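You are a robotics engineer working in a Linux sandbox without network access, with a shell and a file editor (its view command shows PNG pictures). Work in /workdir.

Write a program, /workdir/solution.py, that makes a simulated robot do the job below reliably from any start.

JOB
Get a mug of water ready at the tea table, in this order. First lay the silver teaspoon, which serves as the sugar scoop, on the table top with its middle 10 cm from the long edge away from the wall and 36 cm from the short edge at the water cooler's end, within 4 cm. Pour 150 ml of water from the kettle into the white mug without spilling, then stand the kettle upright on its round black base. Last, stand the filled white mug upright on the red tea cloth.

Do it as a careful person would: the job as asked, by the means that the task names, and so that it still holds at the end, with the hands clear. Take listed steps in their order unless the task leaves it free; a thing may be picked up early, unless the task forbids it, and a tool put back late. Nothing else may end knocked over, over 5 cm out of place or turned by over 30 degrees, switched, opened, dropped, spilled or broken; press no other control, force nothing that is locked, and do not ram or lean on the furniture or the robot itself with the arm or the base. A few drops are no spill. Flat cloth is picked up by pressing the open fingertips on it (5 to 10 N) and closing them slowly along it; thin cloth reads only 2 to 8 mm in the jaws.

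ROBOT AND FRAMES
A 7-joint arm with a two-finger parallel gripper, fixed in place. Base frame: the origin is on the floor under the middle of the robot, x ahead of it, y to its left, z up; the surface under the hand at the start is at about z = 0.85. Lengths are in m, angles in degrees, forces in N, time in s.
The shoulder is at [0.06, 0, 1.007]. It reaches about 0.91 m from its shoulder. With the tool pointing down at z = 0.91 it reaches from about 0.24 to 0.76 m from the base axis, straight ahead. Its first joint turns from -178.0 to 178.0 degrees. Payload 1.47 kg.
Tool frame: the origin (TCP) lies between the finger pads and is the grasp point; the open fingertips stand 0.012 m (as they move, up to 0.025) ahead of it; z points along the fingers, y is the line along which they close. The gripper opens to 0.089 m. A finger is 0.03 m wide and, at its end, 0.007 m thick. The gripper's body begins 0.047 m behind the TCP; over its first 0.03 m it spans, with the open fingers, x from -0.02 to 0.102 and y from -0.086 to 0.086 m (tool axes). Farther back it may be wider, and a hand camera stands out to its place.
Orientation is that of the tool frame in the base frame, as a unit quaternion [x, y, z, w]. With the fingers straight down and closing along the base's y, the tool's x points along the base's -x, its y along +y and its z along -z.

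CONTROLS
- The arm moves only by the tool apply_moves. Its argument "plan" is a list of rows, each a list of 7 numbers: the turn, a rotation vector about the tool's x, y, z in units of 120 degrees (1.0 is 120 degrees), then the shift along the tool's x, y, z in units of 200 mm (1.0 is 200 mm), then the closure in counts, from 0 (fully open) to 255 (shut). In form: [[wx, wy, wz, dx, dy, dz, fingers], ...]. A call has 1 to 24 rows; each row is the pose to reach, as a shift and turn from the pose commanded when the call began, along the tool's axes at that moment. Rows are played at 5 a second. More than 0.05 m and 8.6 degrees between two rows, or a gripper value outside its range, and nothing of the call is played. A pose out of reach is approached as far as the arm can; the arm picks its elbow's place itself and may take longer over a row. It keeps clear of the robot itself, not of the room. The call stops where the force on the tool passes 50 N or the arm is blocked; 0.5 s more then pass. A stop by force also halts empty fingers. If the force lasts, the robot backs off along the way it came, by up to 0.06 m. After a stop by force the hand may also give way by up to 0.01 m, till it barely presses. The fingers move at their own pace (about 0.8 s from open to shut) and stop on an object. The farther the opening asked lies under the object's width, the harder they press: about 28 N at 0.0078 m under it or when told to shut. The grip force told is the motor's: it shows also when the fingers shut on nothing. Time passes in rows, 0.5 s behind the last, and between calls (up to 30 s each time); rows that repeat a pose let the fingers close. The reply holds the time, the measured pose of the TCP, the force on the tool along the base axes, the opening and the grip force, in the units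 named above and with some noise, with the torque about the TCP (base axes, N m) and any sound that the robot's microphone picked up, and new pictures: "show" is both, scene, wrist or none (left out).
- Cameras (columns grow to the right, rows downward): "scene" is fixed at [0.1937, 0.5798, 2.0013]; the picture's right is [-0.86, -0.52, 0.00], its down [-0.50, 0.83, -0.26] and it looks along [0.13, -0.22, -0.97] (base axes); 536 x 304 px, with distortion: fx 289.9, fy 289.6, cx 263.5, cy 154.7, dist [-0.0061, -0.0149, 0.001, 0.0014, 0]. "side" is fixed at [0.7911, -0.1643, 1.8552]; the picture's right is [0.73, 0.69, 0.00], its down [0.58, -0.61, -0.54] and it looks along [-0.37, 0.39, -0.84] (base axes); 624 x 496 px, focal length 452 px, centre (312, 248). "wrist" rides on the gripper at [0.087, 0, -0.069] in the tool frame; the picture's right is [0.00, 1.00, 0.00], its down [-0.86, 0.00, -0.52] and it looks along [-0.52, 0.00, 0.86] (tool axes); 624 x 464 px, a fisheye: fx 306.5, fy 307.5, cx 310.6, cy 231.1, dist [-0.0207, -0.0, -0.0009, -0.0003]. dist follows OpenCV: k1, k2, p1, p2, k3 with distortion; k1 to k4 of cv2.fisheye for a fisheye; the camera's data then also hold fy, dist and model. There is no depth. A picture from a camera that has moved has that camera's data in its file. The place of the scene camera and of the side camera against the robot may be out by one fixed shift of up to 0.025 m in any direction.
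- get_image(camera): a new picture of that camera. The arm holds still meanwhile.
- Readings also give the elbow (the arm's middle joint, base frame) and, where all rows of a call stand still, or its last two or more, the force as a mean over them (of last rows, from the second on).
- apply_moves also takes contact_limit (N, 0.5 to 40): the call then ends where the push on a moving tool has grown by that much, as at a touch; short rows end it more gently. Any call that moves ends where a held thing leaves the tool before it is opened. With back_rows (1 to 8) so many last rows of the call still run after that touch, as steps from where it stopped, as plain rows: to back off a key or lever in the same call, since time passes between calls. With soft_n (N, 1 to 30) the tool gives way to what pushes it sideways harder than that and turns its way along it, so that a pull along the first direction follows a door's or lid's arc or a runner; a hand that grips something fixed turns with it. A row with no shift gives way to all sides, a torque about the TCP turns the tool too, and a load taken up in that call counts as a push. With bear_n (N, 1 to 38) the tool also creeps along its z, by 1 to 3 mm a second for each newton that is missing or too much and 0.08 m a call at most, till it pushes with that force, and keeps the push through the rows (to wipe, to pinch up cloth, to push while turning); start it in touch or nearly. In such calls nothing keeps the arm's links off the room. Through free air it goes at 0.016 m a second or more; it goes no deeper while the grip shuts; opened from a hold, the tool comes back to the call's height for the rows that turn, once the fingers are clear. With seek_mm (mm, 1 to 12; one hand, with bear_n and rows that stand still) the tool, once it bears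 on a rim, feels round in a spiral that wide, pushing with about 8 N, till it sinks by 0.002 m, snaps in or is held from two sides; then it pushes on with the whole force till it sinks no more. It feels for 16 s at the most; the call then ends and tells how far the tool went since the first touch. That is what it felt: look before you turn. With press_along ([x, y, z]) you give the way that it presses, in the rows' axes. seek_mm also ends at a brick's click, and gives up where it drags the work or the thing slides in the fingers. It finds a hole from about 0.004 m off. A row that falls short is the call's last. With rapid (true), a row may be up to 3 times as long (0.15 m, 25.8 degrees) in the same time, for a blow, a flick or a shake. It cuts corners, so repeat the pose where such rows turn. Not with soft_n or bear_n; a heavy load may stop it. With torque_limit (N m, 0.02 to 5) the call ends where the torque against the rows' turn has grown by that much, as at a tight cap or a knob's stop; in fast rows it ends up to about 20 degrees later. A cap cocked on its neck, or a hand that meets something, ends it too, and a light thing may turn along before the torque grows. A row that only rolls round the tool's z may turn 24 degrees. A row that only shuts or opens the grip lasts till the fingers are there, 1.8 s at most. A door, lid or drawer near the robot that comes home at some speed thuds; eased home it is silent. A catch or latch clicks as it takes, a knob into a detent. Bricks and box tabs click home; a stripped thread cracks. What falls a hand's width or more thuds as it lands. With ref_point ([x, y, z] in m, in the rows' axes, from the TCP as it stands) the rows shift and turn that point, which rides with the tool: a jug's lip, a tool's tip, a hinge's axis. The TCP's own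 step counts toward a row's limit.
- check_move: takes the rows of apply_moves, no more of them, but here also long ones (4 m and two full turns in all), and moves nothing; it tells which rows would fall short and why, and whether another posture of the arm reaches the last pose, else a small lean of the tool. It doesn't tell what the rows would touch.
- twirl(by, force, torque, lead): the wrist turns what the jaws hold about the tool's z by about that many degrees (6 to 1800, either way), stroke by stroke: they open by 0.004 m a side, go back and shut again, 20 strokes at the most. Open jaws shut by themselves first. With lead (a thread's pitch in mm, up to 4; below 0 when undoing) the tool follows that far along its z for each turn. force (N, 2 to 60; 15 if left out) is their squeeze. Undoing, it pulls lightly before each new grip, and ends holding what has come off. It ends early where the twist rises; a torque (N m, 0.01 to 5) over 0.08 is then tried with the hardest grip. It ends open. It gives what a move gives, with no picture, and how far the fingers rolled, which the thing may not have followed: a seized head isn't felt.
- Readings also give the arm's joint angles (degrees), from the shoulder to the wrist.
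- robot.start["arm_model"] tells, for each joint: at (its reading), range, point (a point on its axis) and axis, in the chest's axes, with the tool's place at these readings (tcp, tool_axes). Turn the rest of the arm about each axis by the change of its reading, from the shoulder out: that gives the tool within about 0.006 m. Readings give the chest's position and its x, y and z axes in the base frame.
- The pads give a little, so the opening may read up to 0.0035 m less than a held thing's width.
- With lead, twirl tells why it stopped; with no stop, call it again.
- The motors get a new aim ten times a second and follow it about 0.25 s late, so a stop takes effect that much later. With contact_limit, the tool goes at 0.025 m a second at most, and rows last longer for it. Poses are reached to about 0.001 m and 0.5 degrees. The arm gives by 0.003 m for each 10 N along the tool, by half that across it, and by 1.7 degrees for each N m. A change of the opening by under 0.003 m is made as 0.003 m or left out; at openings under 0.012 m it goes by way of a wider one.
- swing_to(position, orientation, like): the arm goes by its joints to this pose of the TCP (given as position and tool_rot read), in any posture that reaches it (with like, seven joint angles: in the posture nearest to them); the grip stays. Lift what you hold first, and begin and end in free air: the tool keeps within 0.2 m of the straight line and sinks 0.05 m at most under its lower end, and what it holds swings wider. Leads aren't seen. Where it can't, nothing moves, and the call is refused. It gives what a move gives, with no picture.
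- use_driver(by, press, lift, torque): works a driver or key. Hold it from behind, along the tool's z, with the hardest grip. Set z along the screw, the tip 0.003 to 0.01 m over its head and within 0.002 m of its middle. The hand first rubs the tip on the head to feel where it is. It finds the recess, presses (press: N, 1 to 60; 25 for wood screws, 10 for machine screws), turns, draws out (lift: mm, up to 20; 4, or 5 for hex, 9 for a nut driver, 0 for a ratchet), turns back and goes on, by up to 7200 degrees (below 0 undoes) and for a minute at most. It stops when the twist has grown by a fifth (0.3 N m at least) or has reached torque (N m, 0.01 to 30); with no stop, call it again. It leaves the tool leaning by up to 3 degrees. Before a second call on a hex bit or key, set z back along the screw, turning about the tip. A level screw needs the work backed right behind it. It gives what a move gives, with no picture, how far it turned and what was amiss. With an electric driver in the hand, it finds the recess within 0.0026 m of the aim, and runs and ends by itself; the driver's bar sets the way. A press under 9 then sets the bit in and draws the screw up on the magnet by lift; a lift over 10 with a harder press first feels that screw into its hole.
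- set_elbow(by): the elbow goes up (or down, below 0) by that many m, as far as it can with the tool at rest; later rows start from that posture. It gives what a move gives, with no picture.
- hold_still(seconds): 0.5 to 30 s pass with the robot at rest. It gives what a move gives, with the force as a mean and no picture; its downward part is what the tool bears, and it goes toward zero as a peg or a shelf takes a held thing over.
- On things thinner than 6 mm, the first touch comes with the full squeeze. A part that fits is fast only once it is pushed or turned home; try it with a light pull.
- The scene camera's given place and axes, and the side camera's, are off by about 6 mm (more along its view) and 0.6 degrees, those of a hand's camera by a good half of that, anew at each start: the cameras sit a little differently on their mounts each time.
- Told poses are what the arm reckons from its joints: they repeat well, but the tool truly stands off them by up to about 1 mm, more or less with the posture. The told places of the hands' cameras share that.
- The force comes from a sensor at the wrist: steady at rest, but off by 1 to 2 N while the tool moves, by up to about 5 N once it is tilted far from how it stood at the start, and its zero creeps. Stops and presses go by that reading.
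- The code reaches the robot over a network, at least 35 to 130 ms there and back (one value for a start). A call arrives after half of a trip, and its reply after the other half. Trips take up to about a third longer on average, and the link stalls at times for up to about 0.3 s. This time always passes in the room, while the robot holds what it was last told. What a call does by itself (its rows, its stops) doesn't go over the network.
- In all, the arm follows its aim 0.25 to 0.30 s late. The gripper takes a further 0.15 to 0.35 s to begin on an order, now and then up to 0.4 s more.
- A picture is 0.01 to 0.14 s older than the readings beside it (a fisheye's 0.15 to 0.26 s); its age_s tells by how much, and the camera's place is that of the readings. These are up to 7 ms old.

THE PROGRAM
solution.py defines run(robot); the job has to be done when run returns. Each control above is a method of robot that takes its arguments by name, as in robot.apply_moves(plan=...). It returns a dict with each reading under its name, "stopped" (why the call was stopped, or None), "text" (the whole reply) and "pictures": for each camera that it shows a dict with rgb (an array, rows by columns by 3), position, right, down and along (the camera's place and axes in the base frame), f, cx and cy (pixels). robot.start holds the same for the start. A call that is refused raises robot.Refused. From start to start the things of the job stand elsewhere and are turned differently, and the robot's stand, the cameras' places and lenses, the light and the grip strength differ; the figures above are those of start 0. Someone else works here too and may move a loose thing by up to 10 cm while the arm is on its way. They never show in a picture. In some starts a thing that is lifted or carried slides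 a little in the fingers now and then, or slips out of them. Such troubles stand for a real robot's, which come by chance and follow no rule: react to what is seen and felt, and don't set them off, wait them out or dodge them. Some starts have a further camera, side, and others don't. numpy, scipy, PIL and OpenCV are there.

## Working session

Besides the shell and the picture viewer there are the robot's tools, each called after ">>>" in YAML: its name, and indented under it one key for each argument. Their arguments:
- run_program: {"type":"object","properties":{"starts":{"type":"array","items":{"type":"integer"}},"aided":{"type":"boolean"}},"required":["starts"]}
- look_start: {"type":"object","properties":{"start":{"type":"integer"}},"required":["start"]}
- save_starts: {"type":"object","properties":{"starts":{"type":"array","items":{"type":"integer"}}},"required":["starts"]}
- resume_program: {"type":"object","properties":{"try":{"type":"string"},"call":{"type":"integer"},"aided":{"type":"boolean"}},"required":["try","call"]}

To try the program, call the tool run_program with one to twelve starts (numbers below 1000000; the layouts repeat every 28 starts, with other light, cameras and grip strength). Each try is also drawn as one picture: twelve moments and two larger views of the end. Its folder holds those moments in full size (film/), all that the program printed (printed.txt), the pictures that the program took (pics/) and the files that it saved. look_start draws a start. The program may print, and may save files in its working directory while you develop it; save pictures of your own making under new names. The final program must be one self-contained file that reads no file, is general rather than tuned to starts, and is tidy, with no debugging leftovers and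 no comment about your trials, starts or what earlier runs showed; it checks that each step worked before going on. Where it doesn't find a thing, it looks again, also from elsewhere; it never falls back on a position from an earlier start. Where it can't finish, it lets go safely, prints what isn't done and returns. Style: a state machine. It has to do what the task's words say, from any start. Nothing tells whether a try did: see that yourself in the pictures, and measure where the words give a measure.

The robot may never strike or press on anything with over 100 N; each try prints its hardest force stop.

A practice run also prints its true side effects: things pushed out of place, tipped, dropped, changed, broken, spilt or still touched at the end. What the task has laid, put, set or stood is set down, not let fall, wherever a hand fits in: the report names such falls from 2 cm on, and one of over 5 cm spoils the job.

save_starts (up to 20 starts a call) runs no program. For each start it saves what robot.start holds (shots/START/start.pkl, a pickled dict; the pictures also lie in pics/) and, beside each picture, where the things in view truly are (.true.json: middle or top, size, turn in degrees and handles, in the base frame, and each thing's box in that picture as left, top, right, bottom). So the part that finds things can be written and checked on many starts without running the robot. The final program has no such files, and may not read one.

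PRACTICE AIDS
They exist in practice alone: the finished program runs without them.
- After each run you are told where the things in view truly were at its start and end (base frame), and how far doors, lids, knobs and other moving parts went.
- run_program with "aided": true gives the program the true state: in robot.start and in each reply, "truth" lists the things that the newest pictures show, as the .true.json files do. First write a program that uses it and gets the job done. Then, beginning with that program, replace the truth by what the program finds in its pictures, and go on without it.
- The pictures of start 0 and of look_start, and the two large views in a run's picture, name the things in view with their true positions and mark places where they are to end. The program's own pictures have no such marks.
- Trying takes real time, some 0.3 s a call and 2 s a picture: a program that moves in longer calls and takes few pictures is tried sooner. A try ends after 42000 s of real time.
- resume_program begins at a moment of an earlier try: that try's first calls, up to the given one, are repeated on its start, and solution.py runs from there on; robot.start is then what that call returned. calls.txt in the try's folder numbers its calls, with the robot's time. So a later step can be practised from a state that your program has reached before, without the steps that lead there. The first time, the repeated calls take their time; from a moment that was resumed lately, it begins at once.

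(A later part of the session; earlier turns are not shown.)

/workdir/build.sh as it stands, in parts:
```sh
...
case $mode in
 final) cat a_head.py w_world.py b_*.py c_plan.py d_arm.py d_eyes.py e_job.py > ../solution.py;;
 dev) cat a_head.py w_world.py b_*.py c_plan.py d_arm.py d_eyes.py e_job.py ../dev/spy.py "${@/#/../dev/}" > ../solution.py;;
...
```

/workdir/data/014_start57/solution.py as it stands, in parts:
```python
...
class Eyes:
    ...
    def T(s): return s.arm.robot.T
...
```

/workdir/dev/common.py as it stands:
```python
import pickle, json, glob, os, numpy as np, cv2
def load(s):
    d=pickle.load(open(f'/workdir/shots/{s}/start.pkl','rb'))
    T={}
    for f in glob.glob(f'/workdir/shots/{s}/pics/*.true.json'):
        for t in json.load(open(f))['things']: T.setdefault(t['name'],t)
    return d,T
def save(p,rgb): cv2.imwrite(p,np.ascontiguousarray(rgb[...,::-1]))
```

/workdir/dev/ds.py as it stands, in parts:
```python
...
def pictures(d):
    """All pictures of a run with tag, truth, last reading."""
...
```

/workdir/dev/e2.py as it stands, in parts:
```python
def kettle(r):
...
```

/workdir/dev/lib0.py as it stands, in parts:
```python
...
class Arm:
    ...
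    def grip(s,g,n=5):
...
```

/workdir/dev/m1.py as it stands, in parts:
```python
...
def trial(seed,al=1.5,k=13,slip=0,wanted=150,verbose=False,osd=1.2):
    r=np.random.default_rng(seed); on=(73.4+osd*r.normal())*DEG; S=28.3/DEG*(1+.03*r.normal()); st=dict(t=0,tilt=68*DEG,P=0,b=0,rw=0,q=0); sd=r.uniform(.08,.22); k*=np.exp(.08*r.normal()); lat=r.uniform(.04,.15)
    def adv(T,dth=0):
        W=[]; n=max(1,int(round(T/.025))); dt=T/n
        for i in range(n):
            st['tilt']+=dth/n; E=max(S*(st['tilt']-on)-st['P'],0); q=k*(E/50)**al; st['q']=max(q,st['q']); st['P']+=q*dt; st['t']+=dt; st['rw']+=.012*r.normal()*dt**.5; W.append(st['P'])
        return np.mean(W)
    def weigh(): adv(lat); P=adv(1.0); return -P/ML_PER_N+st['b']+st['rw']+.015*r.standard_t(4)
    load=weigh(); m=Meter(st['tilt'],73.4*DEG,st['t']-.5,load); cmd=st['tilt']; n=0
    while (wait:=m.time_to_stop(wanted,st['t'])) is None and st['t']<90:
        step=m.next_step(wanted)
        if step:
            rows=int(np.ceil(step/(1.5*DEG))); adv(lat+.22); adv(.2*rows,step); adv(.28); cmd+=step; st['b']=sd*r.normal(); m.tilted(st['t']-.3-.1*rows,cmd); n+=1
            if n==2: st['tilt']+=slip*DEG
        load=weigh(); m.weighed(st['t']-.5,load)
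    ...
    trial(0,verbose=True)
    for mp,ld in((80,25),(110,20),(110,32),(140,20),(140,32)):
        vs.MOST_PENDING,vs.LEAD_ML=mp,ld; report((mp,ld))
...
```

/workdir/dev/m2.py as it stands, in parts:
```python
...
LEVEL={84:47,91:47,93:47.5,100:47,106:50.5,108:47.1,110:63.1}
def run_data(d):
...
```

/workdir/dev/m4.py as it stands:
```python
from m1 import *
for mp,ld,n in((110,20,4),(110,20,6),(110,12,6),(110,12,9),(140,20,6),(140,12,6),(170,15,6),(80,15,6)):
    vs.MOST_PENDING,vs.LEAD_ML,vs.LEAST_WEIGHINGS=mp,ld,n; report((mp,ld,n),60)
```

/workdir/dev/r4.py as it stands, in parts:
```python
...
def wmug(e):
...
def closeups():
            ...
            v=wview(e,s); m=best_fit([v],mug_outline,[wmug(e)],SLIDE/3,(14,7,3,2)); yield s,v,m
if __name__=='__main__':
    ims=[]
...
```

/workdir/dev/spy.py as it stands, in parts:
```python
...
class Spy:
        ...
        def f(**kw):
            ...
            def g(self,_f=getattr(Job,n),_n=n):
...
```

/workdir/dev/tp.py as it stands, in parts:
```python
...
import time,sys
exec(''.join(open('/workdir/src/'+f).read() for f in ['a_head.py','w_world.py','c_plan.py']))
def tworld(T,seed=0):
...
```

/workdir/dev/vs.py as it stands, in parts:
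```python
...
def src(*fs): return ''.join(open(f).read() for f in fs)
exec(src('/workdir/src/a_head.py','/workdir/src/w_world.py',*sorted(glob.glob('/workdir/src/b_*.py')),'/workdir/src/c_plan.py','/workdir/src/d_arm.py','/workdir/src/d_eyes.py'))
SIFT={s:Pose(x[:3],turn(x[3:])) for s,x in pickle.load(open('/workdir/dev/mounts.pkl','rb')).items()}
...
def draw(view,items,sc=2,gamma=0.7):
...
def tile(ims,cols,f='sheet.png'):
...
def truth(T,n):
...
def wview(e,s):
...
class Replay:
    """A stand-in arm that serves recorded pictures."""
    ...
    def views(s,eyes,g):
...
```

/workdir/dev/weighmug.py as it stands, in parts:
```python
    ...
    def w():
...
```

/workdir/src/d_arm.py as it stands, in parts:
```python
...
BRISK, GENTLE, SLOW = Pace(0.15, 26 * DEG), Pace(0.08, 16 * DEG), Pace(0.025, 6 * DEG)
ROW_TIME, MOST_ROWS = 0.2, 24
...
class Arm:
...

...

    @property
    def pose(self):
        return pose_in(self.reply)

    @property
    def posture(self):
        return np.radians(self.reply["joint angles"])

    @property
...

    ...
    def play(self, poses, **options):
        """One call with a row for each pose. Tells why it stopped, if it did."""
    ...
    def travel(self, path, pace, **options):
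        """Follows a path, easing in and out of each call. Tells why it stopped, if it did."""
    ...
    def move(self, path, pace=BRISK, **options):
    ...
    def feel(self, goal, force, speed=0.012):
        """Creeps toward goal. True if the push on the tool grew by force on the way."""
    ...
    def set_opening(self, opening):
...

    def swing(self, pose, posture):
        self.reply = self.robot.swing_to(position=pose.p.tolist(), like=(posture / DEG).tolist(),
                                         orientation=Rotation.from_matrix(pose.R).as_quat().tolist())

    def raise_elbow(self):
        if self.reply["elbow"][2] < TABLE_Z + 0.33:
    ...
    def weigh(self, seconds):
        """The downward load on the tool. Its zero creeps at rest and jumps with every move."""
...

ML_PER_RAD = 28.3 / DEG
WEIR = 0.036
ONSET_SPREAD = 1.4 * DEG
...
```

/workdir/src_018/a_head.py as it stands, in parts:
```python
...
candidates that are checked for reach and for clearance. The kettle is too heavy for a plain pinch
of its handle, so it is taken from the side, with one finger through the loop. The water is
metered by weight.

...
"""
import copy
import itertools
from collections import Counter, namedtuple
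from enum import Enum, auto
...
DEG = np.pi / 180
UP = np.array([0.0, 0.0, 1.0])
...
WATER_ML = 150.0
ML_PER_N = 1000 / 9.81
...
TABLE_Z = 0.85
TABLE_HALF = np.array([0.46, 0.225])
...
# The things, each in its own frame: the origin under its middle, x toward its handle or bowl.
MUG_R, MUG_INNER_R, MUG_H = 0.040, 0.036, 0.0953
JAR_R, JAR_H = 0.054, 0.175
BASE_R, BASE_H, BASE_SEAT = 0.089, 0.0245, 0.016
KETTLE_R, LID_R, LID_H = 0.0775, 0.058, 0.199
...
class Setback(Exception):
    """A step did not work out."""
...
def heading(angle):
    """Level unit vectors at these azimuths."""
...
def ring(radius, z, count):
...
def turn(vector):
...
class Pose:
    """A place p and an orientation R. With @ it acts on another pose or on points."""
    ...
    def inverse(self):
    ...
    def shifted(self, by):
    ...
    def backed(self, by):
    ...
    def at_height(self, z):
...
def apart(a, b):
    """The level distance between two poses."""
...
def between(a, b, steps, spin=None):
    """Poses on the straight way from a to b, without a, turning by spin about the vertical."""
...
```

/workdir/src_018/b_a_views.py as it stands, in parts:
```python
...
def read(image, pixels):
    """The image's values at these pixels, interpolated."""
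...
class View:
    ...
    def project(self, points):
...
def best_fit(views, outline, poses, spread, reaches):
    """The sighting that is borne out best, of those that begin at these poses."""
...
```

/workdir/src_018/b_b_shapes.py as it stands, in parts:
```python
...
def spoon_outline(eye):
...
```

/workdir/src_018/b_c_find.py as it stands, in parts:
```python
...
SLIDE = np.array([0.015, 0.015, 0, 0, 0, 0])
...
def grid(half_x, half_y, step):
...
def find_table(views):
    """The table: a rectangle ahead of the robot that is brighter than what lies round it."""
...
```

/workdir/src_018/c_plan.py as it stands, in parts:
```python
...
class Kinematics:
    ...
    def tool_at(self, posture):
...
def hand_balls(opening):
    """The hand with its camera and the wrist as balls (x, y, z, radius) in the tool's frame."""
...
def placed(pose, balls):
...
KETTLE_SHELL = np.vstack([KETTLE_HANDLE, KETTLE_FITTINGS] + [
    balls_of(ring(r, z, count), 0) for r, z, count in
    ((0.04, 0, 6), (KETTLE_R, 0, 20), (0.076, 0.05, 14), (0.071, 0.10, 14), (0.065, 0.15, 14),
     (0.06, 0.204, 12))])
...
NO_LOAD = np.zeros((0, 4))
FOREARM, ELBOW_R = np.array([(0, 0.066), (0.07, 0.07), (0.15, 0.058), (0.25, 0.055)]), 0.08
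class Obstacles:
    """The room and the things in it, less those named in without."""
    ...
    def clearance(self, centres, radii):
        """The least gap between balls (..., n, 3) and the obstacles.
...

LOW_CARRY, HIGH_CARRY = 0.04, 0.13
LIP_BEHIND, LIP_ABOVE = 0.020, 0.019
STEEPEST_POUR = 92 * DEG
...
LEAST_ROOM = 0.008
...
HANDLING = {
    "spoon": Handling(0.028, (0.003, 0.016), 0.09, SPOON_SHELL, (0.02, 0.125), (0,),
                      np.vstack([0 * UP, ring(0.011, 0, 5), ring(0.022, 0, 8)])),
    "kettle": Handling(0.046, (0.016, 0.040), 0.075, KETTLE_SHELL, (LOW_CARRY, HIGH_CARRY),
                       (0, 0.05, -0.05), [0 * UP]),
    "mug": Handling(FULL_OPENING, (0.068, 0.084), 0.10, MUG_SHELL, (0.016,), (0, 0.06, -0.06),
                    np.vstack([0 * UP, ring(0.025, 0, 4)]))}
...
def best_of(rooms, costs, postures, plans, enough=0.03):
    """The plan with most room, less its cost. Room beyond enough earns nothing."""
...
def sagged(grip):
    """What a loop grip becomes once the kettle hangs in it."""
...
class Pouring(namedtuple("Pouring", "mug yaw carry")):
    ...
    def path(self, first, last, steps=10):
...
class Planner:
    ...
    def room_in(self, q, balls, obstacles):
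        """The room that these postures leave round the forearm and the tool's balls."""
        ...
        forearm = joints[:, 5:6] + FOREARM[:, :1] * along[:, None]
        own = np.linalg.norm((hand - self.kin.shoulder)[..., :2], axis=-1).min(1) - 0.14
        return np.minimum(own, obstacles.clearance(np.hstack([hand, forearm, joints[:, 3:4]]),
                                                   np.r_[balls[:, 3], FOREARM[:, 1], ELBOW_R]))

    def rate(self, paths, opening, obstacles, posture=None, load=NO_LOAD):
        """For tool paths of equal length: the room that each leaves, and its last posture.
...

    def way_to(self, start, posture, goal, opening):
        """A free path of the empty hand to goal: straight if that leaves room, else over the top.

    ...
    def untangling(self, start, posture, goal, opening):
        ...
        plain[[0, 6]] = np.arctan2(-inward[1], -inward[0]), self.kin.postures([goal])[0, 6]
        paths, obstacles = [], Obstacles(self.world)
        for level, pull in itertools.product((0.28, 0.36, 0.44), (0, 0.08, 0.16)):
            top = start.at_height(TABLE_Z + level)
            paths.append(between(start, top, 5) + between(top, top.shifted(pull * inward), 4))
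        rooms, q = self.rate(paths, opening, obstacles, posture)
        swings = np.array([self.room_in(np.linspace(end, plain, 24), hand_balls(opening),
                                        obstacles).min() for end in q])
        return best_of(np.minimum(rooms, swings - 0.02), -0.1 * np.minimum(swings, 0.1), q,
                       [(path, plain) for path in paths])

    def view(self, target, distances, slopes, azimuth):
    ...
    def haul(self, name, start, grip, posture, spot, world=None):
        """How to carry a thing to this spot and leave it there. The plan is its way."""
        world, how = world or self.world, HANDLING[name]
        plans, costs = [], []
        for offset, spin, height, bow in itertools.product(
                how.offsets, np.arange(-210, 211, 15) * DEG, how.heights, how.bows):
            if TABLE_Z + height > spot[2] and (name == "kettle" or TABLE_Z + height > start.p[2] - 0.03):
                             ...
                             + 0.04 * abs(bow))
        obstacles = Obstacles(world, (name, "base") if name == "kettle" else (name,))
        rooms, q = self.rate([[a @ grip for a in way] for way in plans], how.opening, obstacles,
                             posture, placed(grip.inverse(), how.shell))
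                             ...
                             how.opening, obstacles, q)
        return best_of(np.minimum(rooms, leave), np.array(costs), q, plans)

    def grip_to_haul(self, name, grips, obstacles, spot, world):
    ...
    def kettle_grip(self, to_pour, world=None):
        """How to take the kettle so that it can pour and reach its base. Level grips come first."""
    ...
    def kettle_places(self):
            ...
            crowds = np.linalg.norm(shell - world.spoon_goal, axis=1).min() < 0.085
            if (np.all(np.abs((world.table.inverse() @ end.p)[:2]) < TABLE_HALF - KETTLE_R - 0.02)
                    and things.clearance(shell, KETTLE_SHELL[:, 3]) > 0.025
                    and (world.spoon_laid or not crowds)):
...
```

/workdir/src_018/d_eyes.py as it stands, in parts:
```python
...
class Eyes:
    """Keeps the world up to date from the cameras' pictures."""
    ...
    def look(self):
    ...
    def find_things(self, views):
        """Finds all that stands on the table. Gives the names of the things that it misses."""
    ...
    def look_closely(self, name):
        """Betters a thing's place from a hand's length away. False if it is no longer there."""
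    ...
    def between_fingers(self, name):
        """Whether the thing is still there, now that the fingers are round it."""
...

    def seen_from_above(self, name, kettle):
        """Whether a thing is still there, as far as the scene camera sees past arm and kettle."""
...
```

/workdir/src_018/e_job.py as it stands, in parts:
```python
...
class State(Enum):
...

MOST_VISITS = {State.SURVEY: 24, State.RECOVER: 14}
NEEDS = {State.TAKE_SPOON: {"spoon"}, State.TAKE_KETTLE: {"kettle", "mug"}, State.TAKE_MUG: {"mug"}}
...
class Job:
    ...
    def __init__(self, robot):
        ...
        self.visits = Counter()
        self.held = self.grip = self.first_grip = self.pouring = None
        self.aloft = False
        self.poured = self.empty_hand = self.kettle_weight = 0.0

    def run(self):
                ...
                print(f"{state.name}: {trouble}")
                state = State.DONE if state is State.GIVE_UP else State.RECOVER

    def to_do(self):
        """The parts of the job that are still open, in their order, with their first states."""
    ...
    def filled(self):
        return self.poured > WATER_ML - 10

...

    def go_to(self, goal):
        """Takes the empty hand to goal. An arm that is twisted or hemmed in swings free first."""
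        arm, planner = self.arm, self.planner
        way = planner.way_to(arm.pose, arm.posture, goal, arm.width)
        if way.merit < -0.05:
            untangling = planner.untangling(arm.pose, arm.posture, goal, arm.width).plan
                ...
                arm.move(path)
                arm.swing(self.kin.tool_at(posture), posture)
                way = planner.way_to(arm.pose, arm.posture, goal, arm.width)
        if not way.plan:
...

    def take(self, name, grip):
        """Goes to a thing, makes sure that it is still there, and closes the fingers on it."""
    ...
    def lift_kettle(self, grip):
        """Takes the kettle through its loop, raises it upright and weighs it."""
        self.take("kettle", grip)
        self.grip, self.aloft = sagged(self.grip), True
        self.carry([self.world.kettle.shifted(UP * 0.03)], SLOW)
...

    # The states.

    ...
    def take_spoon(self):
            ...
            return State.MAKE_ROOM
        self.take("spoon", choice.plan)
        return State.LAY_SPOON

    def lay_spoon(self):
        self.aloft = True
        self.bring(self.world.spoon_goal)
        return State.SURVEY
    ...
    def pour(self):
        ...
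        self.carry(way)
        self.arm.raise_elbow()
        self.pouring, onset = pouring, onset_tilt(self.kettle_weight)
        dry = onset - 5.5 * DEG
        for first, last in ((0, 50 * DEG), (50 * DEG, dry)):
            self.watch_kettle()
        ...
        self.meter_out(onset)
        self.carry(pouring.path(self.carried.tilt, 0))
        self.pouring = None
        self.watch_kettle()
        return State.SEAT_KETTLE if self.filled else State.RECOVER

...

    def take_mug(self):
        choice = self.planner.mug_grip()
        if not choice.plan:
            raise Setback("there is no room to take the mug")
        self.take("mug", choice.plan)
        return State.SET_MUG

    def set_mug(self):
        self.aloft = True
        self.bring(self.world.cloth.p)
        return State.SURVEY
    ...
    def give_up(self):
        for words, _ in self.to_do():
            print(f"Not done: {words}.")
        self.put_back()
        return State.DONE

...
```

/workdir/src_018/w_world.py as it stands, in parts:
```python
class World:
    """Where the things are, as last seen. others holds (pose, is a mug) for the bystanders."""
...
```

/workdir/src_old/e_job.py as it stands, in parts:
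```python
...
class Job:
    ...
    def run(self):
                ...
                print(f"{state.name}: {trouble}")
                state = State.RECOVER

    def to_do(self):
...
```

```bash
cd /workdir; python3 - <<'E'
s=open('src/d_arm.py').read()
i=s.index('ML_PER_RAD = 28.3')
s=s[:i]+'''ML_PER_RAD, WEIR, ONSET_SPREAD = 28.3 / DEG, 0.036, 1.4 * DEG
READING_NOISE_ML, ZERO_CREEP_ML, ZERO_JUMP_ML = 1.8, 1.3, 19.0
MOST_PENDING, LEAD_ML, LEAST_WEIGHINGS = 100.0, 20.0, 5
WEIGHING_TIME, STOP_LAG = 1.0, 0.4


def onset_tilt(weight):
    """The tilt at which a kettle of this weight begins to pour."""
    return 73.4 * DEG - 0.8 * (weight - 13.2) * ML_PER_N / ML_PER_RAD


class Meter:
    """Reckons the water poured, with a cloud of guesses that the weighings thin out.

    Tilting lifts water above the lip. This pending water runs out as over a weir, at a rate of
    WEIR * pending ** 1.5. Each guess also tracks the sensor's zero, which creeps at rest and jumps
    with every move. Amounts are in ml.
    """

    def __init__(self, tilt, onset, time):
        self.tilt, self.time, self.weighings = tilt, time, LEAST_WEIGHINGS
        self.random = np.random.default_rng(0)
        gain, weir, late = self.random.standard_normal((3, 20000))
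        self.gain, self.weir = ML_PER_RAD * (1 + 0.04 * gain), WEIR * np.exp(0.12 * weir)
        self.pending = self.gain * (tilt - onset - ONSET_SPREAD * late)
        self.gone, self.zero = np.zeros((2, len(gain)))
        self.zero_variance = 1e8

    def outflow(self, time):
        """The water that runs out from the last event until this time."""
        pending = np.maximum(self.pending, 0)
        return pending - pending / (1 + self.weir * np.sqrt(pending) * (time - self.time) / 2) ** 2

    def poured(self, time):
        return np.mean(self.gone + self.outflow(time))

    def wait(self, time):
        out = self.outflow(time)
        self.pending, self.gone, self.time = self.pending - out, self.gone + out, time

    def tilted(self, began, ended, tilt):
        for time in began + (ended - began) * np.arange(1, 12, 2) / 12:
            self.wait(time)
            self.pending += self.gain * (tilt - self.tilt) / 6
        self.pending += 2 * self.random.standard_t(2, len(self.gain))
        self.zero_variance += ZERO_JUMP_ML ** 2
        self.tilt, self.weighings = tilt, 0

    def weighed(self, time, load):
        self.wait(time)
        miss = load * ML_PER_N + self.gone - self.zero
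        variance = self.zero_variance + READING_NOISE_ML ** 2
        trust = self.zero_variance / variance
        self.zero += trust * miss
        self.zero_variance = trust * READING_NOISE_ML ** 2 + ZERO_CREEP_ML ** 2
        odds = (1 + miss ** 2 / variance / 6) ** -3.5
        keep = self.random.choice(len(odds), len(odds), p=odds / odds.sum())
        self.gain, self.weir, self.pending, self.gone, self.zero = (
            part[keep] for part in (self.gain, self.weir, self.pending, self.gone, self.zero))
        self.pending += 0.3 * self.random.standard_t(2, len(keep))
        self.weighings += 1

    def next_step(self, wanted):
        """How much farther to tilt now, for a gentle stream that ends at the wanted amount."""
        lacking = wanted + LEAD_ML - np.mean(self.gone + self.pending)
        most = min(MOST_PENDING, wanted + LEAD_ML)
        safe = most - np.percentile(self.pending, 95)
        settled = self.weighings >= LEAST_WEIGHINGS or self.weighings > 1 and self.pending.mean() < 0
        worth_it = lacking > LEAD_ML / 2 and safe > min(lacking, 0.45 * most)
        return min(lacking, safe) / ML_PER_RAD if settled and worth_it else 0.0

    def time_to_stop(self, wanted, now):
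        """In how many seconds to tilt back, or None if there is time for another weighing."""
        waits = np.arange(0, WEIGHING_TIME + 0.25, 0.1)
        return next((wait for wait in waits if self.poured(now + wait + STOP_LAG) >= wanted), None)
'''
open('src/d_arm.py','w').write(s)
s=open('dev/m1.py').read()
s=s.replace("m=Meter(st['tilt'],73.4*DEG,st['t']-.5,load)","m=Meter(st['tilt'],73.4*DEG,st['t']-.5); m.weighed(st['t']-.5,load)").replace("m.tilted(st['t']-.3-.1*rows,cmd)","m.tilted(st['t']-.28-.2*rows,st['t']-.28,cmd)").replace(".015*r.standard_t(4)",".014*r.standard_t(5)")
s=s.replace("((80,25),(110,20),(110,32),(140,20),(140,32))","()").replace("=110,32","=100,20")
open('dev/m1.py','w').write(s)
E
cd dev; sed -i 's/^for mp,ld,n in.*/for mp,ld,n in((80,20,4),(100,20,3),(100,20,5),(100,15,7),(130,20,5),(130,15,7)):/' m4.py; python3 m4.py & python3 m1.py | tail -6; wait
cat > m5.py <<'E'
from m2 import *
for s in [84,85,86,91,93,96,97,100,106,108,110]:
    r=run_data('/workdir/data/018_start%d'%s); T,A=r['T'],r['A']*DEG; wt=r['wt'] if s!=110 else 13.54
    m=Meter(A[0],onset_tilt(wt),r['W'][0][0]-.5); k=1
    for t,load,mv in r['W']:
        if mv: m.tilted(T[k]+.22,T[k+1]+.22,A[k+1]); k+=2
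        m.weighed(t-.5,load)
    print(s,'%.0f +-%.0f'%(m.poured(T[-2]+.3),m.gone.std()),(LEVEL[s]-5.2)*3.848 if s in LEVEL else '')
E
python3 m5.py
```

```text
(80, 20, 4) [151.  150.2  24.1  20.6   4.3] [8.1 0.1 1.9 1.6 0.6] 129.0 166.0 maxq 24
(100, 20, 3) [149.7 150.2  18.9  27.4   3.4] [10.6  0.1  1.7  2.3  0.5] 121.0 189.0 maxq 35
(100, 20, 5) [149.1 150.2  21.7  29.5   3.2] [7.8 0.1 1.9 2.2 0.4] 135.0 165.0 maxq 36
al2.3 [151.5 150.2  23.4  31.5   3.4] [8.9 0.3 2.1 2.5 0.5] 134.0 171.0 maxq 37
al1 [147.9 150.2  20.6  28.1   3. ] [6.6 0.1 1.9 2.4 0.4] 137.0 165.0 maxq 35
slip+ [147.5 150.9  17.5  45.5   2.6] [10.2  2.5  2.4  6.6  0.6] 129.0 175.0 maxq 58
slip- [155.1 150.2  25.2  29.6   3.7] [11.4  0.1  2.3  2.4  0.6] 135.0 188.0 maxq 36
wide [150.8 150.2  21.6  32.6   3.2] [7.8 0.2 4.3 7.7 0.8] 136.0 167.0 maxq 62
top [28.1 26.3 16.   7.7  3.6] [6.9 1.6 4.6 1.9 1.3] 17.0 42.0 maxq 12
(100, 15, 7) [148.8 150.1  25.8  30.1   3. ] [7.4 0.1 2.5 2.5 0.4] 136.0 164.0 maxq 36
(130, 20, 5) [149.9 150.2  18.3  38.6   2.3] [7.6 0.4 2.3 4.9 0.5] 133.0 171.0 maxq 49
(130, 15, 7) [150.3 150.1  21.9  37.5   2.2] [7.3 0.1 2.6 5.8 0.4] 135.0 166.0 maxq 49
84 157 +-15 160.8464
85 145 +-15 
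86 170 +-18 
91 153 +-14 160.8464
93 169 +-13 162.7704
96 160 +-10 
97 179 +-19 
100 164 +-16 160.8464
106 162 +-14 174.31439999999998
108 159 +-13 161.2312
110 197 +-16 222.79919999999998
```

```bash
cd /workdir/dev; python3 - <<'E'
import pickle,collections
for s in (84,106):
    L=pickle.load(open('/workdir/data/018_start%d/log.pkl'%s,'rb')); W=collections.OrderedDict(); t=0
    for e in L[1:]:
        k=(e['tag'].split(':')[0]+(':m' if 'meter' in e['tag'] else ''),e['call']=='get_image'); w=W.setdefault(k,[0,0,0]); w[0]+=1; w[1]+=e['wall']; w[2]+=e.get('time',t)-t; t=e.get('time',t)
    print(s,' | '.join('%s%s n%d %.0fs/%.0f'%(k[0],'*' if k[1] else '',*w) for k,w in W.items()))
E
```

```text
84 survey* n14 56s/0 | survey n16 277s/48 | take_spoon n5 92s/16 | take_spoon* n2 8s/0 | lay_spoon n5 70s/11 | take_kettle n10 198s/27 | take_kettle* n3 12s/0 | pour n5 712s/23 | pour* n6 43s/0 | pour:m n16 4382s/18 | seat_kettle* n2 15s/0 | seat_kettle n7 190s/24 | take_mug n48 437s/61 | take_mug* n2 8s/0 | set_mug n5 85s/13
106 survey* n14 64s/0 | survey n15 270s/46 | take_spoon n5 108s/16 | take_spoon* n2 11s/0 | lay_spoon n5 88s/12 | take_kettle n11 196s/28 | take_kettle* n3 14s/0 | pour n4 1257s/20 | pour* n6 53s/0 | pour:m n11 3903s/14 | seat_kettle* n2 9s/0 | seat_kettle n5 119s/16 | take_mug n48 460s/63 | take_mug* n2 8s/0 | set_mug n5 98s/12
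```

```bash
cd /workdir/src; python3 - <<'E'
def sub(f,*pairs):
    s=open(f).read()
    for a,b in zip(pairs[::2],pairs[1::2]):
        assert s.count(a)==1,(f,a,s.count(a))
        s=s.replace(a,b)
    open(f,'w').write(s)
sub('a_head.py','import copy\nimport itertools\n','import contextlib\nimport copy\nimport itertools\nimport time\n',
'MUG_R, MUG_INNER_R, MUG_H = 0.040, 0.036, 0.0953\n','MUG_R, MUG_INNER_R, MUG_H = 0.040, 0.036, 0.0953\nMUG_BORE_R, MUG_FLOOR = 0.035, 0.0052\n',
'The water is\nmetered by weight.','The water is\nmetered by weight and then checked by its level in the mug.')
sub('c_plan.py','LOW_CARRY, HIGH_CARRY = 0.04, 0.13','LOW_CARRY, HIGH_CARRY = 0.06, 0.13',
'MUG_SHELL, (0.016,), (0, 0.06, -0.06),','MUG_SHELL, (0.022,), (0, 0.06, -0.06),',
'''        own = np.linalg.norm((hand - self.kin.shoulder)[..., :2], axis=-1).min(1) - 0.14
        return np.minimum(own, obstacles.clearance(np.hstack([hand, forearm, joints[:, 3:4]]),
                                                   np.r_[balls[:, 3], FOREARM[:, 1], ELBOW_R]))
''','''        from_column = np.linalg.norm((hand - self.kin.shoulder)[..., :2], axis=-1).min(1)
        gaps = obstacles.clearance(np.hstack([hand, forearm, joints[:, 3:4]]),
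                                   np.r_[balls[:, 3], FOREARM[:, 1], ELBOW_R])
        return np.minimum(gaps, np.maximum(from_column - 0.14, (from_column - 0.116) / 4))
''',
'''    def way_to(self, start, posture, goal, opening):''',
'''    def roomier(self, pose, posture, opening, without=(), load=NO_LOAD):
        """A tool pose near this one that has more room. None if there is no need or no gain."""
        poses = [pose.shifted(by) for by in (0 * UP, 0.04 * UP, *ring(0.03, 0.015, 8))]
        rooms, _ = self.rate([[a] for a in poses], opening, Obstacles(self.world, without), posture, load)
        return poses[np.argmax(rooms)] if rooms[0] < min(LEAST_ROOM, rooms.max()) else None

    def way_to(self, start, posture, goal, opening):''',
'''        paths, obstacles = [], Obstacles(self.world)
        for level, pull in itertools.product((0.28, 0.36, 0.44), (0, 0.08, 0.16)):
            top = start.at_height(TABLE_Z + level)
            paths.append(between(start, top, 5) + between(top, top.shifted(pull * inward), 4))
        rooms, q = self.rate(paths, opening, obstacles, posture)
        swings = np.array([self.room_in(np.linspace(end, plain, 24), hand_balls(opening),
                                        obstacles).min() for end in q])
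        return best_of(np.minimum(rooms, swings - 0.02), -0.1 * np.minimum(swings, 0.1), q,
                       [(path, plain) for path in paths])
''','''        paths, costs, obstacles = [], [], Obstacles(self.world)
        to_middle = (self.world.table.p - start.p) * [1, 1, 0]
        for level, pull, part, spin in itertools.product(
                (0.28, 0.36, 0.44), (0, 0.08, 0.16), (0, 0.4, 0.8), np.radians([0, 45, -45])):
            top = start.at_height(TABLE_Z + level)
            end = Pose(top.p + pull * inward + part * to_middle, turn(UP * spin) @ top.R)
            paths.append(between(start, top, 5) + between(top, end, 8))
            costs.append(0.005 * (part + abs(spin)))
        rooms, q = self.rate(paths, opening, obstacles, posture)
        swings = np.array([self.room_in(np.linspace(end, plain, 24), hand_balls(opening),
                                        obstacles).min() for end in q])
        return best_of(np.minimum(rooms, swings - 0.02), costs - 0.1 * np.minimum(swings, 0.1), q,
                       [(path, plain) for path in paths])
''',
'''        """How to carry a thing to this spot and leave it there. The plan is its way."""
''','''        """How to carry a thing to this spot and leave it there. The plan is its way.

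        What could slip out of the fingers is kept over the table.
        """
''',
'''        obstacles = Obstacles(world, (name, "base") if name == "kettle" else (name,))
''','''        obstacles = Obstacles(world, (name, "base") if np.allclose(spot, world.seat) else (name,))
''',
'''        return best_of(np.minimum(rooms, leave), np.array(costs), q, plans)
''','''        if name != "kettle":
            rooms = np.minimum(rooms, world.inside_edge([[a.p for a in way[1:]] for way in plans]).min(1) - 0.02)
        return best_of(np.minimum(rooms, leave), np.array(costs), q, plans)

    def spots_near(self, place):
        """Spots on the table, well inside its edges, the nearest to this place first."""
        spots = place.at_height(TABLE_Z).p + grid(0.3, 0.3, 0.05) @ self.world.table.R.T
        spots = sorted(spots, key=lambda spot: np.linalg.norm(spot - place.p))
        return spots[:1] * (self.world.inside_edge(spots[0]) > 0.05) + [
            spot for spot in spots[1:] if self.world.inside_edge(spot) > KETTLE_R]
''',
'''            if (np.all(np.abs((world.table.inverse() @ end.p)[:2]) < TABLE_HALF - KETTLE_R - 0.02)
''','''            if (world.inside_edge(end.p) > KETTLE_R + 0.02
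''')
sub('c_plan.py','''        return spots[:1] * (self.world.inside_edge(spots[0]) > 0.05) + [
            spot for spot in spots[1:] if self.world.inside_edge(spot) > KETTLE_R]
''','''        return (spot for spot in spots if self.world.inside_edge(spot) > 0.06)
''')
sub('w_world.py','''    @property
    def spoon_goal(self):''','''    def inside_edge(self, points):
        """How far inside the table's edges these points lie."""
        return np.min(TABLE_HALF - np.abs(self.table.inverse() @ points)[..., :2], -1)

    @property
    def spoon_goal(self):''')
sub('d_arm.py','MOST_PENDING, LEAD_ML, LEAST_WEIGHINGS = 100.0, 20.0, 5','MOST_PENDING, LEAD_ML, LEAST_WEIGHINGS = 120.0, 20.0, 5',
'''    def swing(self, pose, posture):
        self.reply = self.robot.swing_to(position=pose.p.tolist(), like=(posture / DEG).tolist(),
                                         orientation=Rotation.from_matrix(pose.R).as_quat().tolist())
''','''    def swing(self, pose, posture):
        orientation = Rotation.from_matrix(pose.R).as_quat()
        self.reply = self.robot.swing_to(position=pose.p.tolist(), orientation=orientation.tolist(),
                                         like=(posture / DEG).tolist())
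''')
s=open('d_arm.py').read(); i=s.index('class Meter'); import re
s=s[:i]+re.sub(r'(?<![\w.])time(?![\w])',lambda m:'now',s[i:]).replace('until this now','until now').replace('there is now for','there is time for')
open('d_arm.py','w').write(s)
sub('d_eyes.py','''    def seen_from_above(self, name, kettle):''','''    def water_in_mug(self):
        """The water in ml, by its bluish edge on the mug's far inner wall. None if it is unclear."""
        view, mug = self.look(), self.world.mug
        x, y, _ = mug.p - view.pose.p
        wall = mug.p + MUG_BORE_R * heading(np.arctan2(y, x) + np.arange(-80, 81, 4) * DEG)
        levels = np.arange(0.012, MUG_H - 0.008, 0.00025)
        red, green, blue = (read(channel, view.project(wall + levels[:, None, None] * UP)) + 4
                            for channel in np.moveaxis(view.rgb, 2, 0))
        blueness = np.log((green + blue) / red).mean(1)
        fall = blueness[:-12] - blueness[12:]
        level = levels[np.argmax(fall) + 6]
        return 1e6 * np.pi * MUG_BORE_R ** 2 * (level - MUG_FLOOR) if fall.max() > 0.024 else None

    def seen_from_above(self, name, kettle):''')
sub('e_job.py',
'''MOST_VISITS = {State.SURVEY: 24, State.RECOVER: 14}''','''MOST_VISITS = {State.SURVEY: 30, State.RECOVER: 16, State.TAKE_MUG: 10, State.SET_MUG: 10}''',
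'''        self.held = self.grip = self.first_grip = self.pouring = None
        self.aloft = False
''','''        self.held = self.grip = self.first_grip = self.pouring = self.spare_spots = None
        self.aloft = self.topped_up = False
''',
'''                state = State.DONE if state is State.GIVE_UP else State.RECOVER
''','''                state = State.RECOVER
''',
'return self.poured > WATER_ML - 10','return self.poured > WATER_ML - 17',
'''        arm, planner = self.arm, self.planner
        way = planner.way_to''','''        arm, planner = self.arm, self.planner
        self.ease_off()
        way = planner.way_to''',
'''                arm.swing(self.kin.tool_at(posture), posture)
''','''                legs = 1 + int(np.abs(posture - arm.posture)[:6].max() / (70 * DEG))
                for q in np.linspace(arm.posture, posture, legs + 1)[1:]:
                    arm.swing(self.kin.tool_at(q), q)
''',
'''    def go_to(self, goal):''','''    def ease_off(self):
        """Shifts the hand, empty or with the kettle, out of a place that is too tight to plan from."""
        arm = self.arm
        load = placed(self.grip.inverse(), KETTLE_SHELL) if self.held else NO_LOAD
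        pose = self.planner.roomier(arm.pose, arm.posture, arm.width, [self.held], load)
        if pose:
            arm.move([pose], GENTLE)

    def go_to(self, goal):''')
s=open('e_job.py').read(); i=s.index('    def take(self, name, grip):'); j=s.index('    # The states.')
s=s[:i]+'''    def approach(self, name, grip):
        """Goes to a hand's length from a thing and makes sure that it is still there."""
        how = HANDLING[name]
        self.arm.set_opening(how.opening)
        self.go_to((getattr(self.world, name) @ grip).backed(how.approach))
        self.arm.raise_elbow()
        if not self.eyes.look_closely(name):
            raise Setback(f"the {name} is not where it was")

    def grasp(self, name, grip):
        """Puts the fingers round the thing ahead and closes them on it."""
        arm, thing, how = self.arm, getattr(self.world, name), HANDLING[name]
        before = (thing @ grip).backed(how.approach)
        arm.move([before], GENTLE)
        if arm.feel(thing @ grip, 4, 0.024) or not self.eyes.between_fingers(name):
            arm.move([before], GENTLE)
            raise Setback(f"the fingers did not get round the {name}")
        if name == "kettle":
            self.empty_hand = arm.weigh(1)
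        self.held, self.grip = name, thing.inverse() @ arm.pose
        self.first_grip = self.grip
        arm.set_opening(0)
        if not how.widths[0] < arm.width < how.widths[1]:
            raise Setback(f"the fingers missed the {name}")

    def carry(self, path, pace=GENTLE):
        """Moves the held thing along a path of its own poses."""
        self.arm.move([pose @ self.grip for pose in path], pace)
        if not self.holding:
            raise Setback(f"the {self.held} has left the fingers")

    def watch_kettle(self):
        self.grip = self.eyes.kettle_grip(self.first_grip)

    def lift_kettle(self, grip):
        """Takes the kettle through its loop, raises it upright and weighs it."""
        self.approach("kettle", grip)
        self.grasp("kettle", grip)
        self.grip, self.aloft = sagged(self.grip), True
        self.carry([self.world.kettle.shifted(UP * 0.035)], SLOW)
        self.watch_kettle()
        self.carry([self.world.kettle.at_height(TABLE_Z + LOW_CARRY)])
        self.kettle_weight = self.arm.weigh(1.5) - self.empty_hand
        if self.kettle_weight < 4:
            self.aloft = False
            raise Setback("the kettle did not come up")
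        self.watch_kettle()

    def way_for(self, spot):
        """The held thing's way to this spot, if there is one. It is set upright about the grip."""
        start = Pose(R=turn(UP * self.carried.yaw))
        start.p = self.arm.pose.p - start.R @ self.grip.p
        return self.planner.haul(self.held, start, self.grip, self.arm.posture, spot).plan

    def bring(self, spot):
        """Carries the held thing to this spot and leaves it there."""
        self.aloft = True
        way = self.way_for(spot)
        if not way:
            raise Setback(f"there is no way to put the {self.held} down")
        self.set_down(way)

    def set_down(self, way):
        """Carries the held thing along its way, lowers it till it is borne, and lets go.

        The mug goes low over the table. If it slides down in the fingers, it is left where it lands.
        """
        name, place, force = self.held, way[-1], 2.5
        if name == "mug":
            self.carry(way[:1], SLOW)
            if self.arm.travel([pose @ self.grip for pose in way[1:-1]], GENTLE, contact_limit=3.3):
                place = self.carried.at_height(TABLE_Z)
        else:
            self.carry(way[:-1] + [place.shifted(UP * 0.03)], BRISK if name == "spoon" else GENTLE)
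            if name == "kettle":
                self.watch_kettle()
                force = 0.7 * self.kettle_weight
            self.carry([place.shifted(UP * 0.014)], SLOW)
        if not self.arm.feel(place.shifted(UP * -0.012) @ self.grip, force):
            raise Setback(f"nothing bears the {name}")
        if name == "kettle" and self.carried.p[2] > place.p[2] + 0.007:
            raise Setback("the kettle came down on something")
        setattr(self.world, name, place)
        self.let_go()

    def let_go(self):
        how = HANDLING[self.held]
        self.arm.set_opening(how.opening)
        self.held, self.spare_spots, self.aloft = None, None, False
        self.arm.move([self.arm.pose.backed(how.approach)], GENTLE)

    def stop_pouring(self):
        if self.pouring:
            self.carry(self.pouring.path(self.carried.tilt, 0))
            self.pouring = None
            self.watch_kettle()

    def put_back(self):
        """Frees the hand. What it holds aloft is stood on the table, at a new spot each time."""
        if self.held and not (self.aloft and self.holding):
            self.pouring = None
            self.let_go()
        if not self.held:
            return
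        self.stop_pouring()
        if self.held == "kettle":
            self.ease_off()
        self.spare_spots = self.spare_spots or self.planner.spots_near(
            self.world.kettle if self.held == "kettle" else self.carried)
        way = next(filter(None, map(self.way_for, self.spare_spots)), None)
        if not way:
            self.spare_spots = None
            raise Setback(f"there is no spot for the {self.held}")
        self.set_down(way)

    def meter_out(self, onset):
        """Tilts the kettle step by step, weighing it in between, till the mug has its water."""
        arm, pouring, tilt = self.arm, self.pouring, self.carried.tilt
        meter, wanted = Meter(tilt, onset, arm.time), WATER_ML - self.poured
        wait = None
        try:
            while wait is None:
                load = arm.weigh(0.5)
                meter.weighed(arm.time - WEIGHING_TIME / 2, load)
                step = meter.next_step(wanted)
                if step and tilt > STEEPEST_POUR:
                    raise Setback("no more water comes")
                if step:
                    rows = int(np.ceil(step / (1.5 * DEG)))
                    if arm.play([a @ self.grip for a in pouring.path(tilt, tilt + step, rows)[1:]]):
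                        raise Setback("the kettle is held up")
                    tilt, ended = tilt + step, arm.time - SETTLING_TIME
                    meter.tilted(ended - rows * ROW_TIME, ended, self.carried.tilt)
                wait = meter.time_to_stop(wanted, arm.time)
            time.sleep(wait)
        finally:
            poured = meter.poured(arm.time + (wait or 0) + STOP_LAG)
            self.poured += poured
            self.kettle_weight -= poured / ML_PER_N
            arm.play([a @ self.grip for a in pouring.path(tilt, tilt - 12 * DEG, 4)[1:]])

'''+s[j:]
open('e_job.py','w').write(s)
sub('d_arm.py','WEIGHING_TIME, STOP_LAG = 1.0, 0.4','WEIGHING_TIME, SETTLING_TIME, STOP_LAG = 1.0, 0.28, 0.4')
sub('e_job.py','''    @property
    def carried(self):''','''    @property
    def holding(self):
        return self.arm.width > HANDLING[self.held].widths[0]

    @property
    def carried(self):''',
'''            self.take("kettle", grip)
            self.carry(way, SLOW)''','''            self.approach("kettle", grip)
            self.grasp("kettle", grip)
            self.carry(way, SLOW)''',
'''        self.take("spoon", choice.plan)
''','''        self.approach("spoon", choice.plan)
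        self.grasp("spoon", choice.plan)
''',
'''        self.aloft = True
        self.bring(self.world.spoon_goal)''','''        self.bring(self.world.spoon_goal)''',
'''        self.aloft = True
        self.bring(self.world.cloth.p)''','''        self.bring(self.world.cloth.p)''',
'''        self.carry(pouring.path(self.carried.tilt, 0))
        self.pouring = None
        self.watch_kettle()
        return State.SEAT''','''        self.stop_pouring()
        return State.SEAT''',
'''        dry = onset - 5.5 * DEG
''','''        dry = onset - 5 * DEG
''',
'''        self.arm.raise_elbow()
        self.bring(self.world.seat)''','''        self.arm.raise_elbow()
        self.ease_off()
        self.bring(self.world.seat)''',
'''    def take_mug(self):
''','''    def take_mug(self):
        """Takes the mug, unless a look into it shows that it needs topping up."""
''',
'''        self.take("mug", choice.plan)
''','''        self.approach("mug", choice.plan)
        if not self.topped_up:
            self.poured = self.eyes.water_in_mug() or self.poured
        if not self.filled:
            self.topped_up = True
            return State.SURVEY
        self.grasp("mug", choice.plan)
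''',
'''        for words, _ in self.to_do():
            print(f"Not done: {words}.")
        self.put_back()
''','''        for _ in range(4):
            with contextlib.suppress(Setback, self.arm.robot.Refused):
                self.put_back()
        for words, _ in self.to_do():
            print(f"Not done: {words}.")
''')
E
cd ..; sed -n '/^class Meter/,$p' src/d_arm.py | grep -n 'now' ; cd dev; cat > r6.py <<'E'
from r4 import *
class A: pass
def gauge(v,m):
    e=Eyes.__new__(Eyes); e.world=World(); e.world.mug=m; e.look=lambda:v
    s=open('/workdir/src/d_eyes.py').read(); s=s[s.index('        view, mug = self.look()'):s.index('        return 1e6')]
    import textwrap; g=dict(globals(),self=e); exec(textwrap.dedent(s),g); f=g['fall']; i=f.argmax(); o=np.r_[f[:max(i-20,0)],f[i+20:]]
    return e.water_in_mug(),f.max().round(3),o.max().round(3)
if __name__=='__main__':
  for s,v,m in closeups(): print(s,gauge(v,m.pose))
  for s in (84,91,93,100,106,108):
    e=[e for e in pictures('/workdir/data/018_start%d'%s) if e['cam']=='wrist' and e['tag'].startswith('take_spoon') and 'close' in e['tag']][0]
    v=wview(e,s); m=best_fit([v],mug_outline,[wmug(e)],SLIDE/3,(14,7,3,2)); print('empty',s,gauge(v,m.pose))
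E
python3 r6.py
```

```text
9:    def __init__(self, tilt, onset, now):
10:        self.tilt, self.time, self.weighings = tilt, now, LEAST_WEIGHINGS
18:    def outflow(self, now):
19:        """The water that runs out from the last event until now."""
21:        return pending - pending / (1 + self.weir * np.sqrt(pending) * (now - self.time) / 2) ** 2
23:    def poured(self, now):
24:        return np.mean(self.gone + self.outflow(now))
26:    def wait(self, now):
27:        out = self.outflow(now)
28:        self.pending, self.gone, self.time = self.pending - out, self.gone + out, now
31:        for now in began + (ended - began) * np.arange(1, 12, 2) / 12:
32:            self.wait(now)
38:    def weighed(self, now, load):
39:        self.wait(now)
53:        """How much farther to tilt now, for a gentle stream that ends at the wanted amount."""
61:    def time_to_stop(self, wanted, now):
64:        return next((wait for wait in waits if self.poured(now + wait + STOP_LAG) >= wanted), None)
84 (np.float64(160.8652518270655), np.float32(0.049), np.float32(0.006))
91 (np.float64(160.8652518270655), np.float32(0.04), np.float32(0.002))
93 (np.float64(162.78947732738925), np.float32(0.047), np.float32(0.011))
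100 (np.float64(159.9031390769036), np.float32(0.043), np.float32(0.006))
106 (np.float64(173.3727175791699), np.float32(0.045), np.float32(0.009))
108 (np.float64(161.82736457722737), np.float32(0.047), np.float32(0.004))
108 (np.float64(159.9031390769036), np.float32(0.047), np.float32(0.01))
110 (np.float64(223.40258058758738), np.float32(0.057), np.float32(0.005))
110 (np.float64(221.47835508726362), np.float32(0.059), np.float32(0.007))
empty 84 (None, np.float32(0.002), np.float32(0.002))
empty 91 (None, np.float32(0.001), np.float32(0.0))
empty 93 (None, np.float32(0.004), np.float32(0.001))
empty 100 (None, np.float32(0.001), np.float32(0.001))
empty 106 (None, np.float32(0.004), np.float32(0.003))
empty 108 (None, np.float32(0.005), np.float32(0.004))
```

```bash
cd /workdir/dev; cat f3.py; cat > r7.py <<'E'
from vs import *
import vs
_fs=vs.fit_spoon; LOG=[]
def fs(views,places,pivot):
    r=_fs(views,places,pivot); LOG.append((r,views)); return r
vs.fit_spoon=fs
for d in sys.argv[1:]:
    R=Replay('/workdir/data/'+d); w=World(); eyes=Eyes(R,None,w); eyes.find_table([])
    G=[];g=[];last=-9
    for e in R.P:
        if e['tag'].startswith('survey') and e['cam']=='wrist':
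            if len(g)==3 or (g and e['n']-last>6): G.append(g); g=[]
            g.append(e); last=e['n']
    if g: G.append(g)
    for g in G:
        V=R.views(eyes,g); LOG.clear(); R.scene=[e for e in R.P if e['cam']=='scene'][min(1,len([e for e in R.P if e['cam']=='scene'])-1)]
        if not w.complete: eyes.find_table(V)
        miss=eyes.find_things(V); t=truth(g[-1]['T'],'spoon')
        print(d,g[0]['n'],miss or '',' '.join('%.2f@%.0f'%(r.share,1000*apart(r.pose,t)) for r,_ in LOG),'->%.0f'%(1000*apart(w.spoon,t)),flush=True)
        if apart(w.spoon,t)>0.05: tile([draw(v,[(w.spoon@spoon_outline(None)[0],(255,0,255))],1) for v in LOG[-1][1]],2,'sheet.png')
E
python3 r7.py 018_start108
```

```text
from vs import *
import vs
np.set_printoptions(precision=1,suppress=True,linewidth=200)
vs.USE1=int(sys.argv[2]); E={}
old=vs.find_spoon
def fs(*a):
    r=old(*a); E.setdefault('sq',[]).append([r.share*100]); return r
vs.find_spoon=fs
for d in sorted(glob.glob('../data/013_start*')):
    s=int(d.split('start')[1]); arm=Replay(d); w=World(); t0=time.time(); eyes=Eyes(arm,Kinematics(arm.start),w); eyes.find_table([])
    for gi,(g,sc) in enumerate(arm.groups()[:int(sys.argv[1])]):
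        V=arm.views(eyes,g); arm.scene=sc; T=g[-1]['T']
        if gi==0: eyes.find_table(V)
        miss=eyes.find_things(V)
        if miss or len(w.others)!=3: print(s,gi,miss,len(w.others))
        for n in ('table','kettle','base','mug','spoon','cloth'):
            p,t=getattr(w,n),truth(T,n); E.setdefault(n,[]).append(np.r_[(p.p-t.p)*1000,wrap(p.yaw-t.yaw)/DEG])
for n,a in E.items(): print(n,'mean',np.mean(a,0),'std',np.std(a,0),'max',np.abs(a).max(0),'min',np.abs(a).min(0))
018_start108 4  0.87@6 0.00@315 0.00@397 0.00@53 ->4
018_start108 24  0.15@228 0.90@7 0.00@473 0.33@283 ->7
018_start108 75  0.15@235 0.92@4 0.00@325 0.00@474 ->4
018_start108 140  0.13@227 0.90@8 0.92@303 0.46@472 ->303
018_start108 146  0.41@235 0.92@4 0.00@402 0.00@330 ->4
018_start108 163  0.63@385 0.88@8 0.00@325 0.59@474 ->8
```

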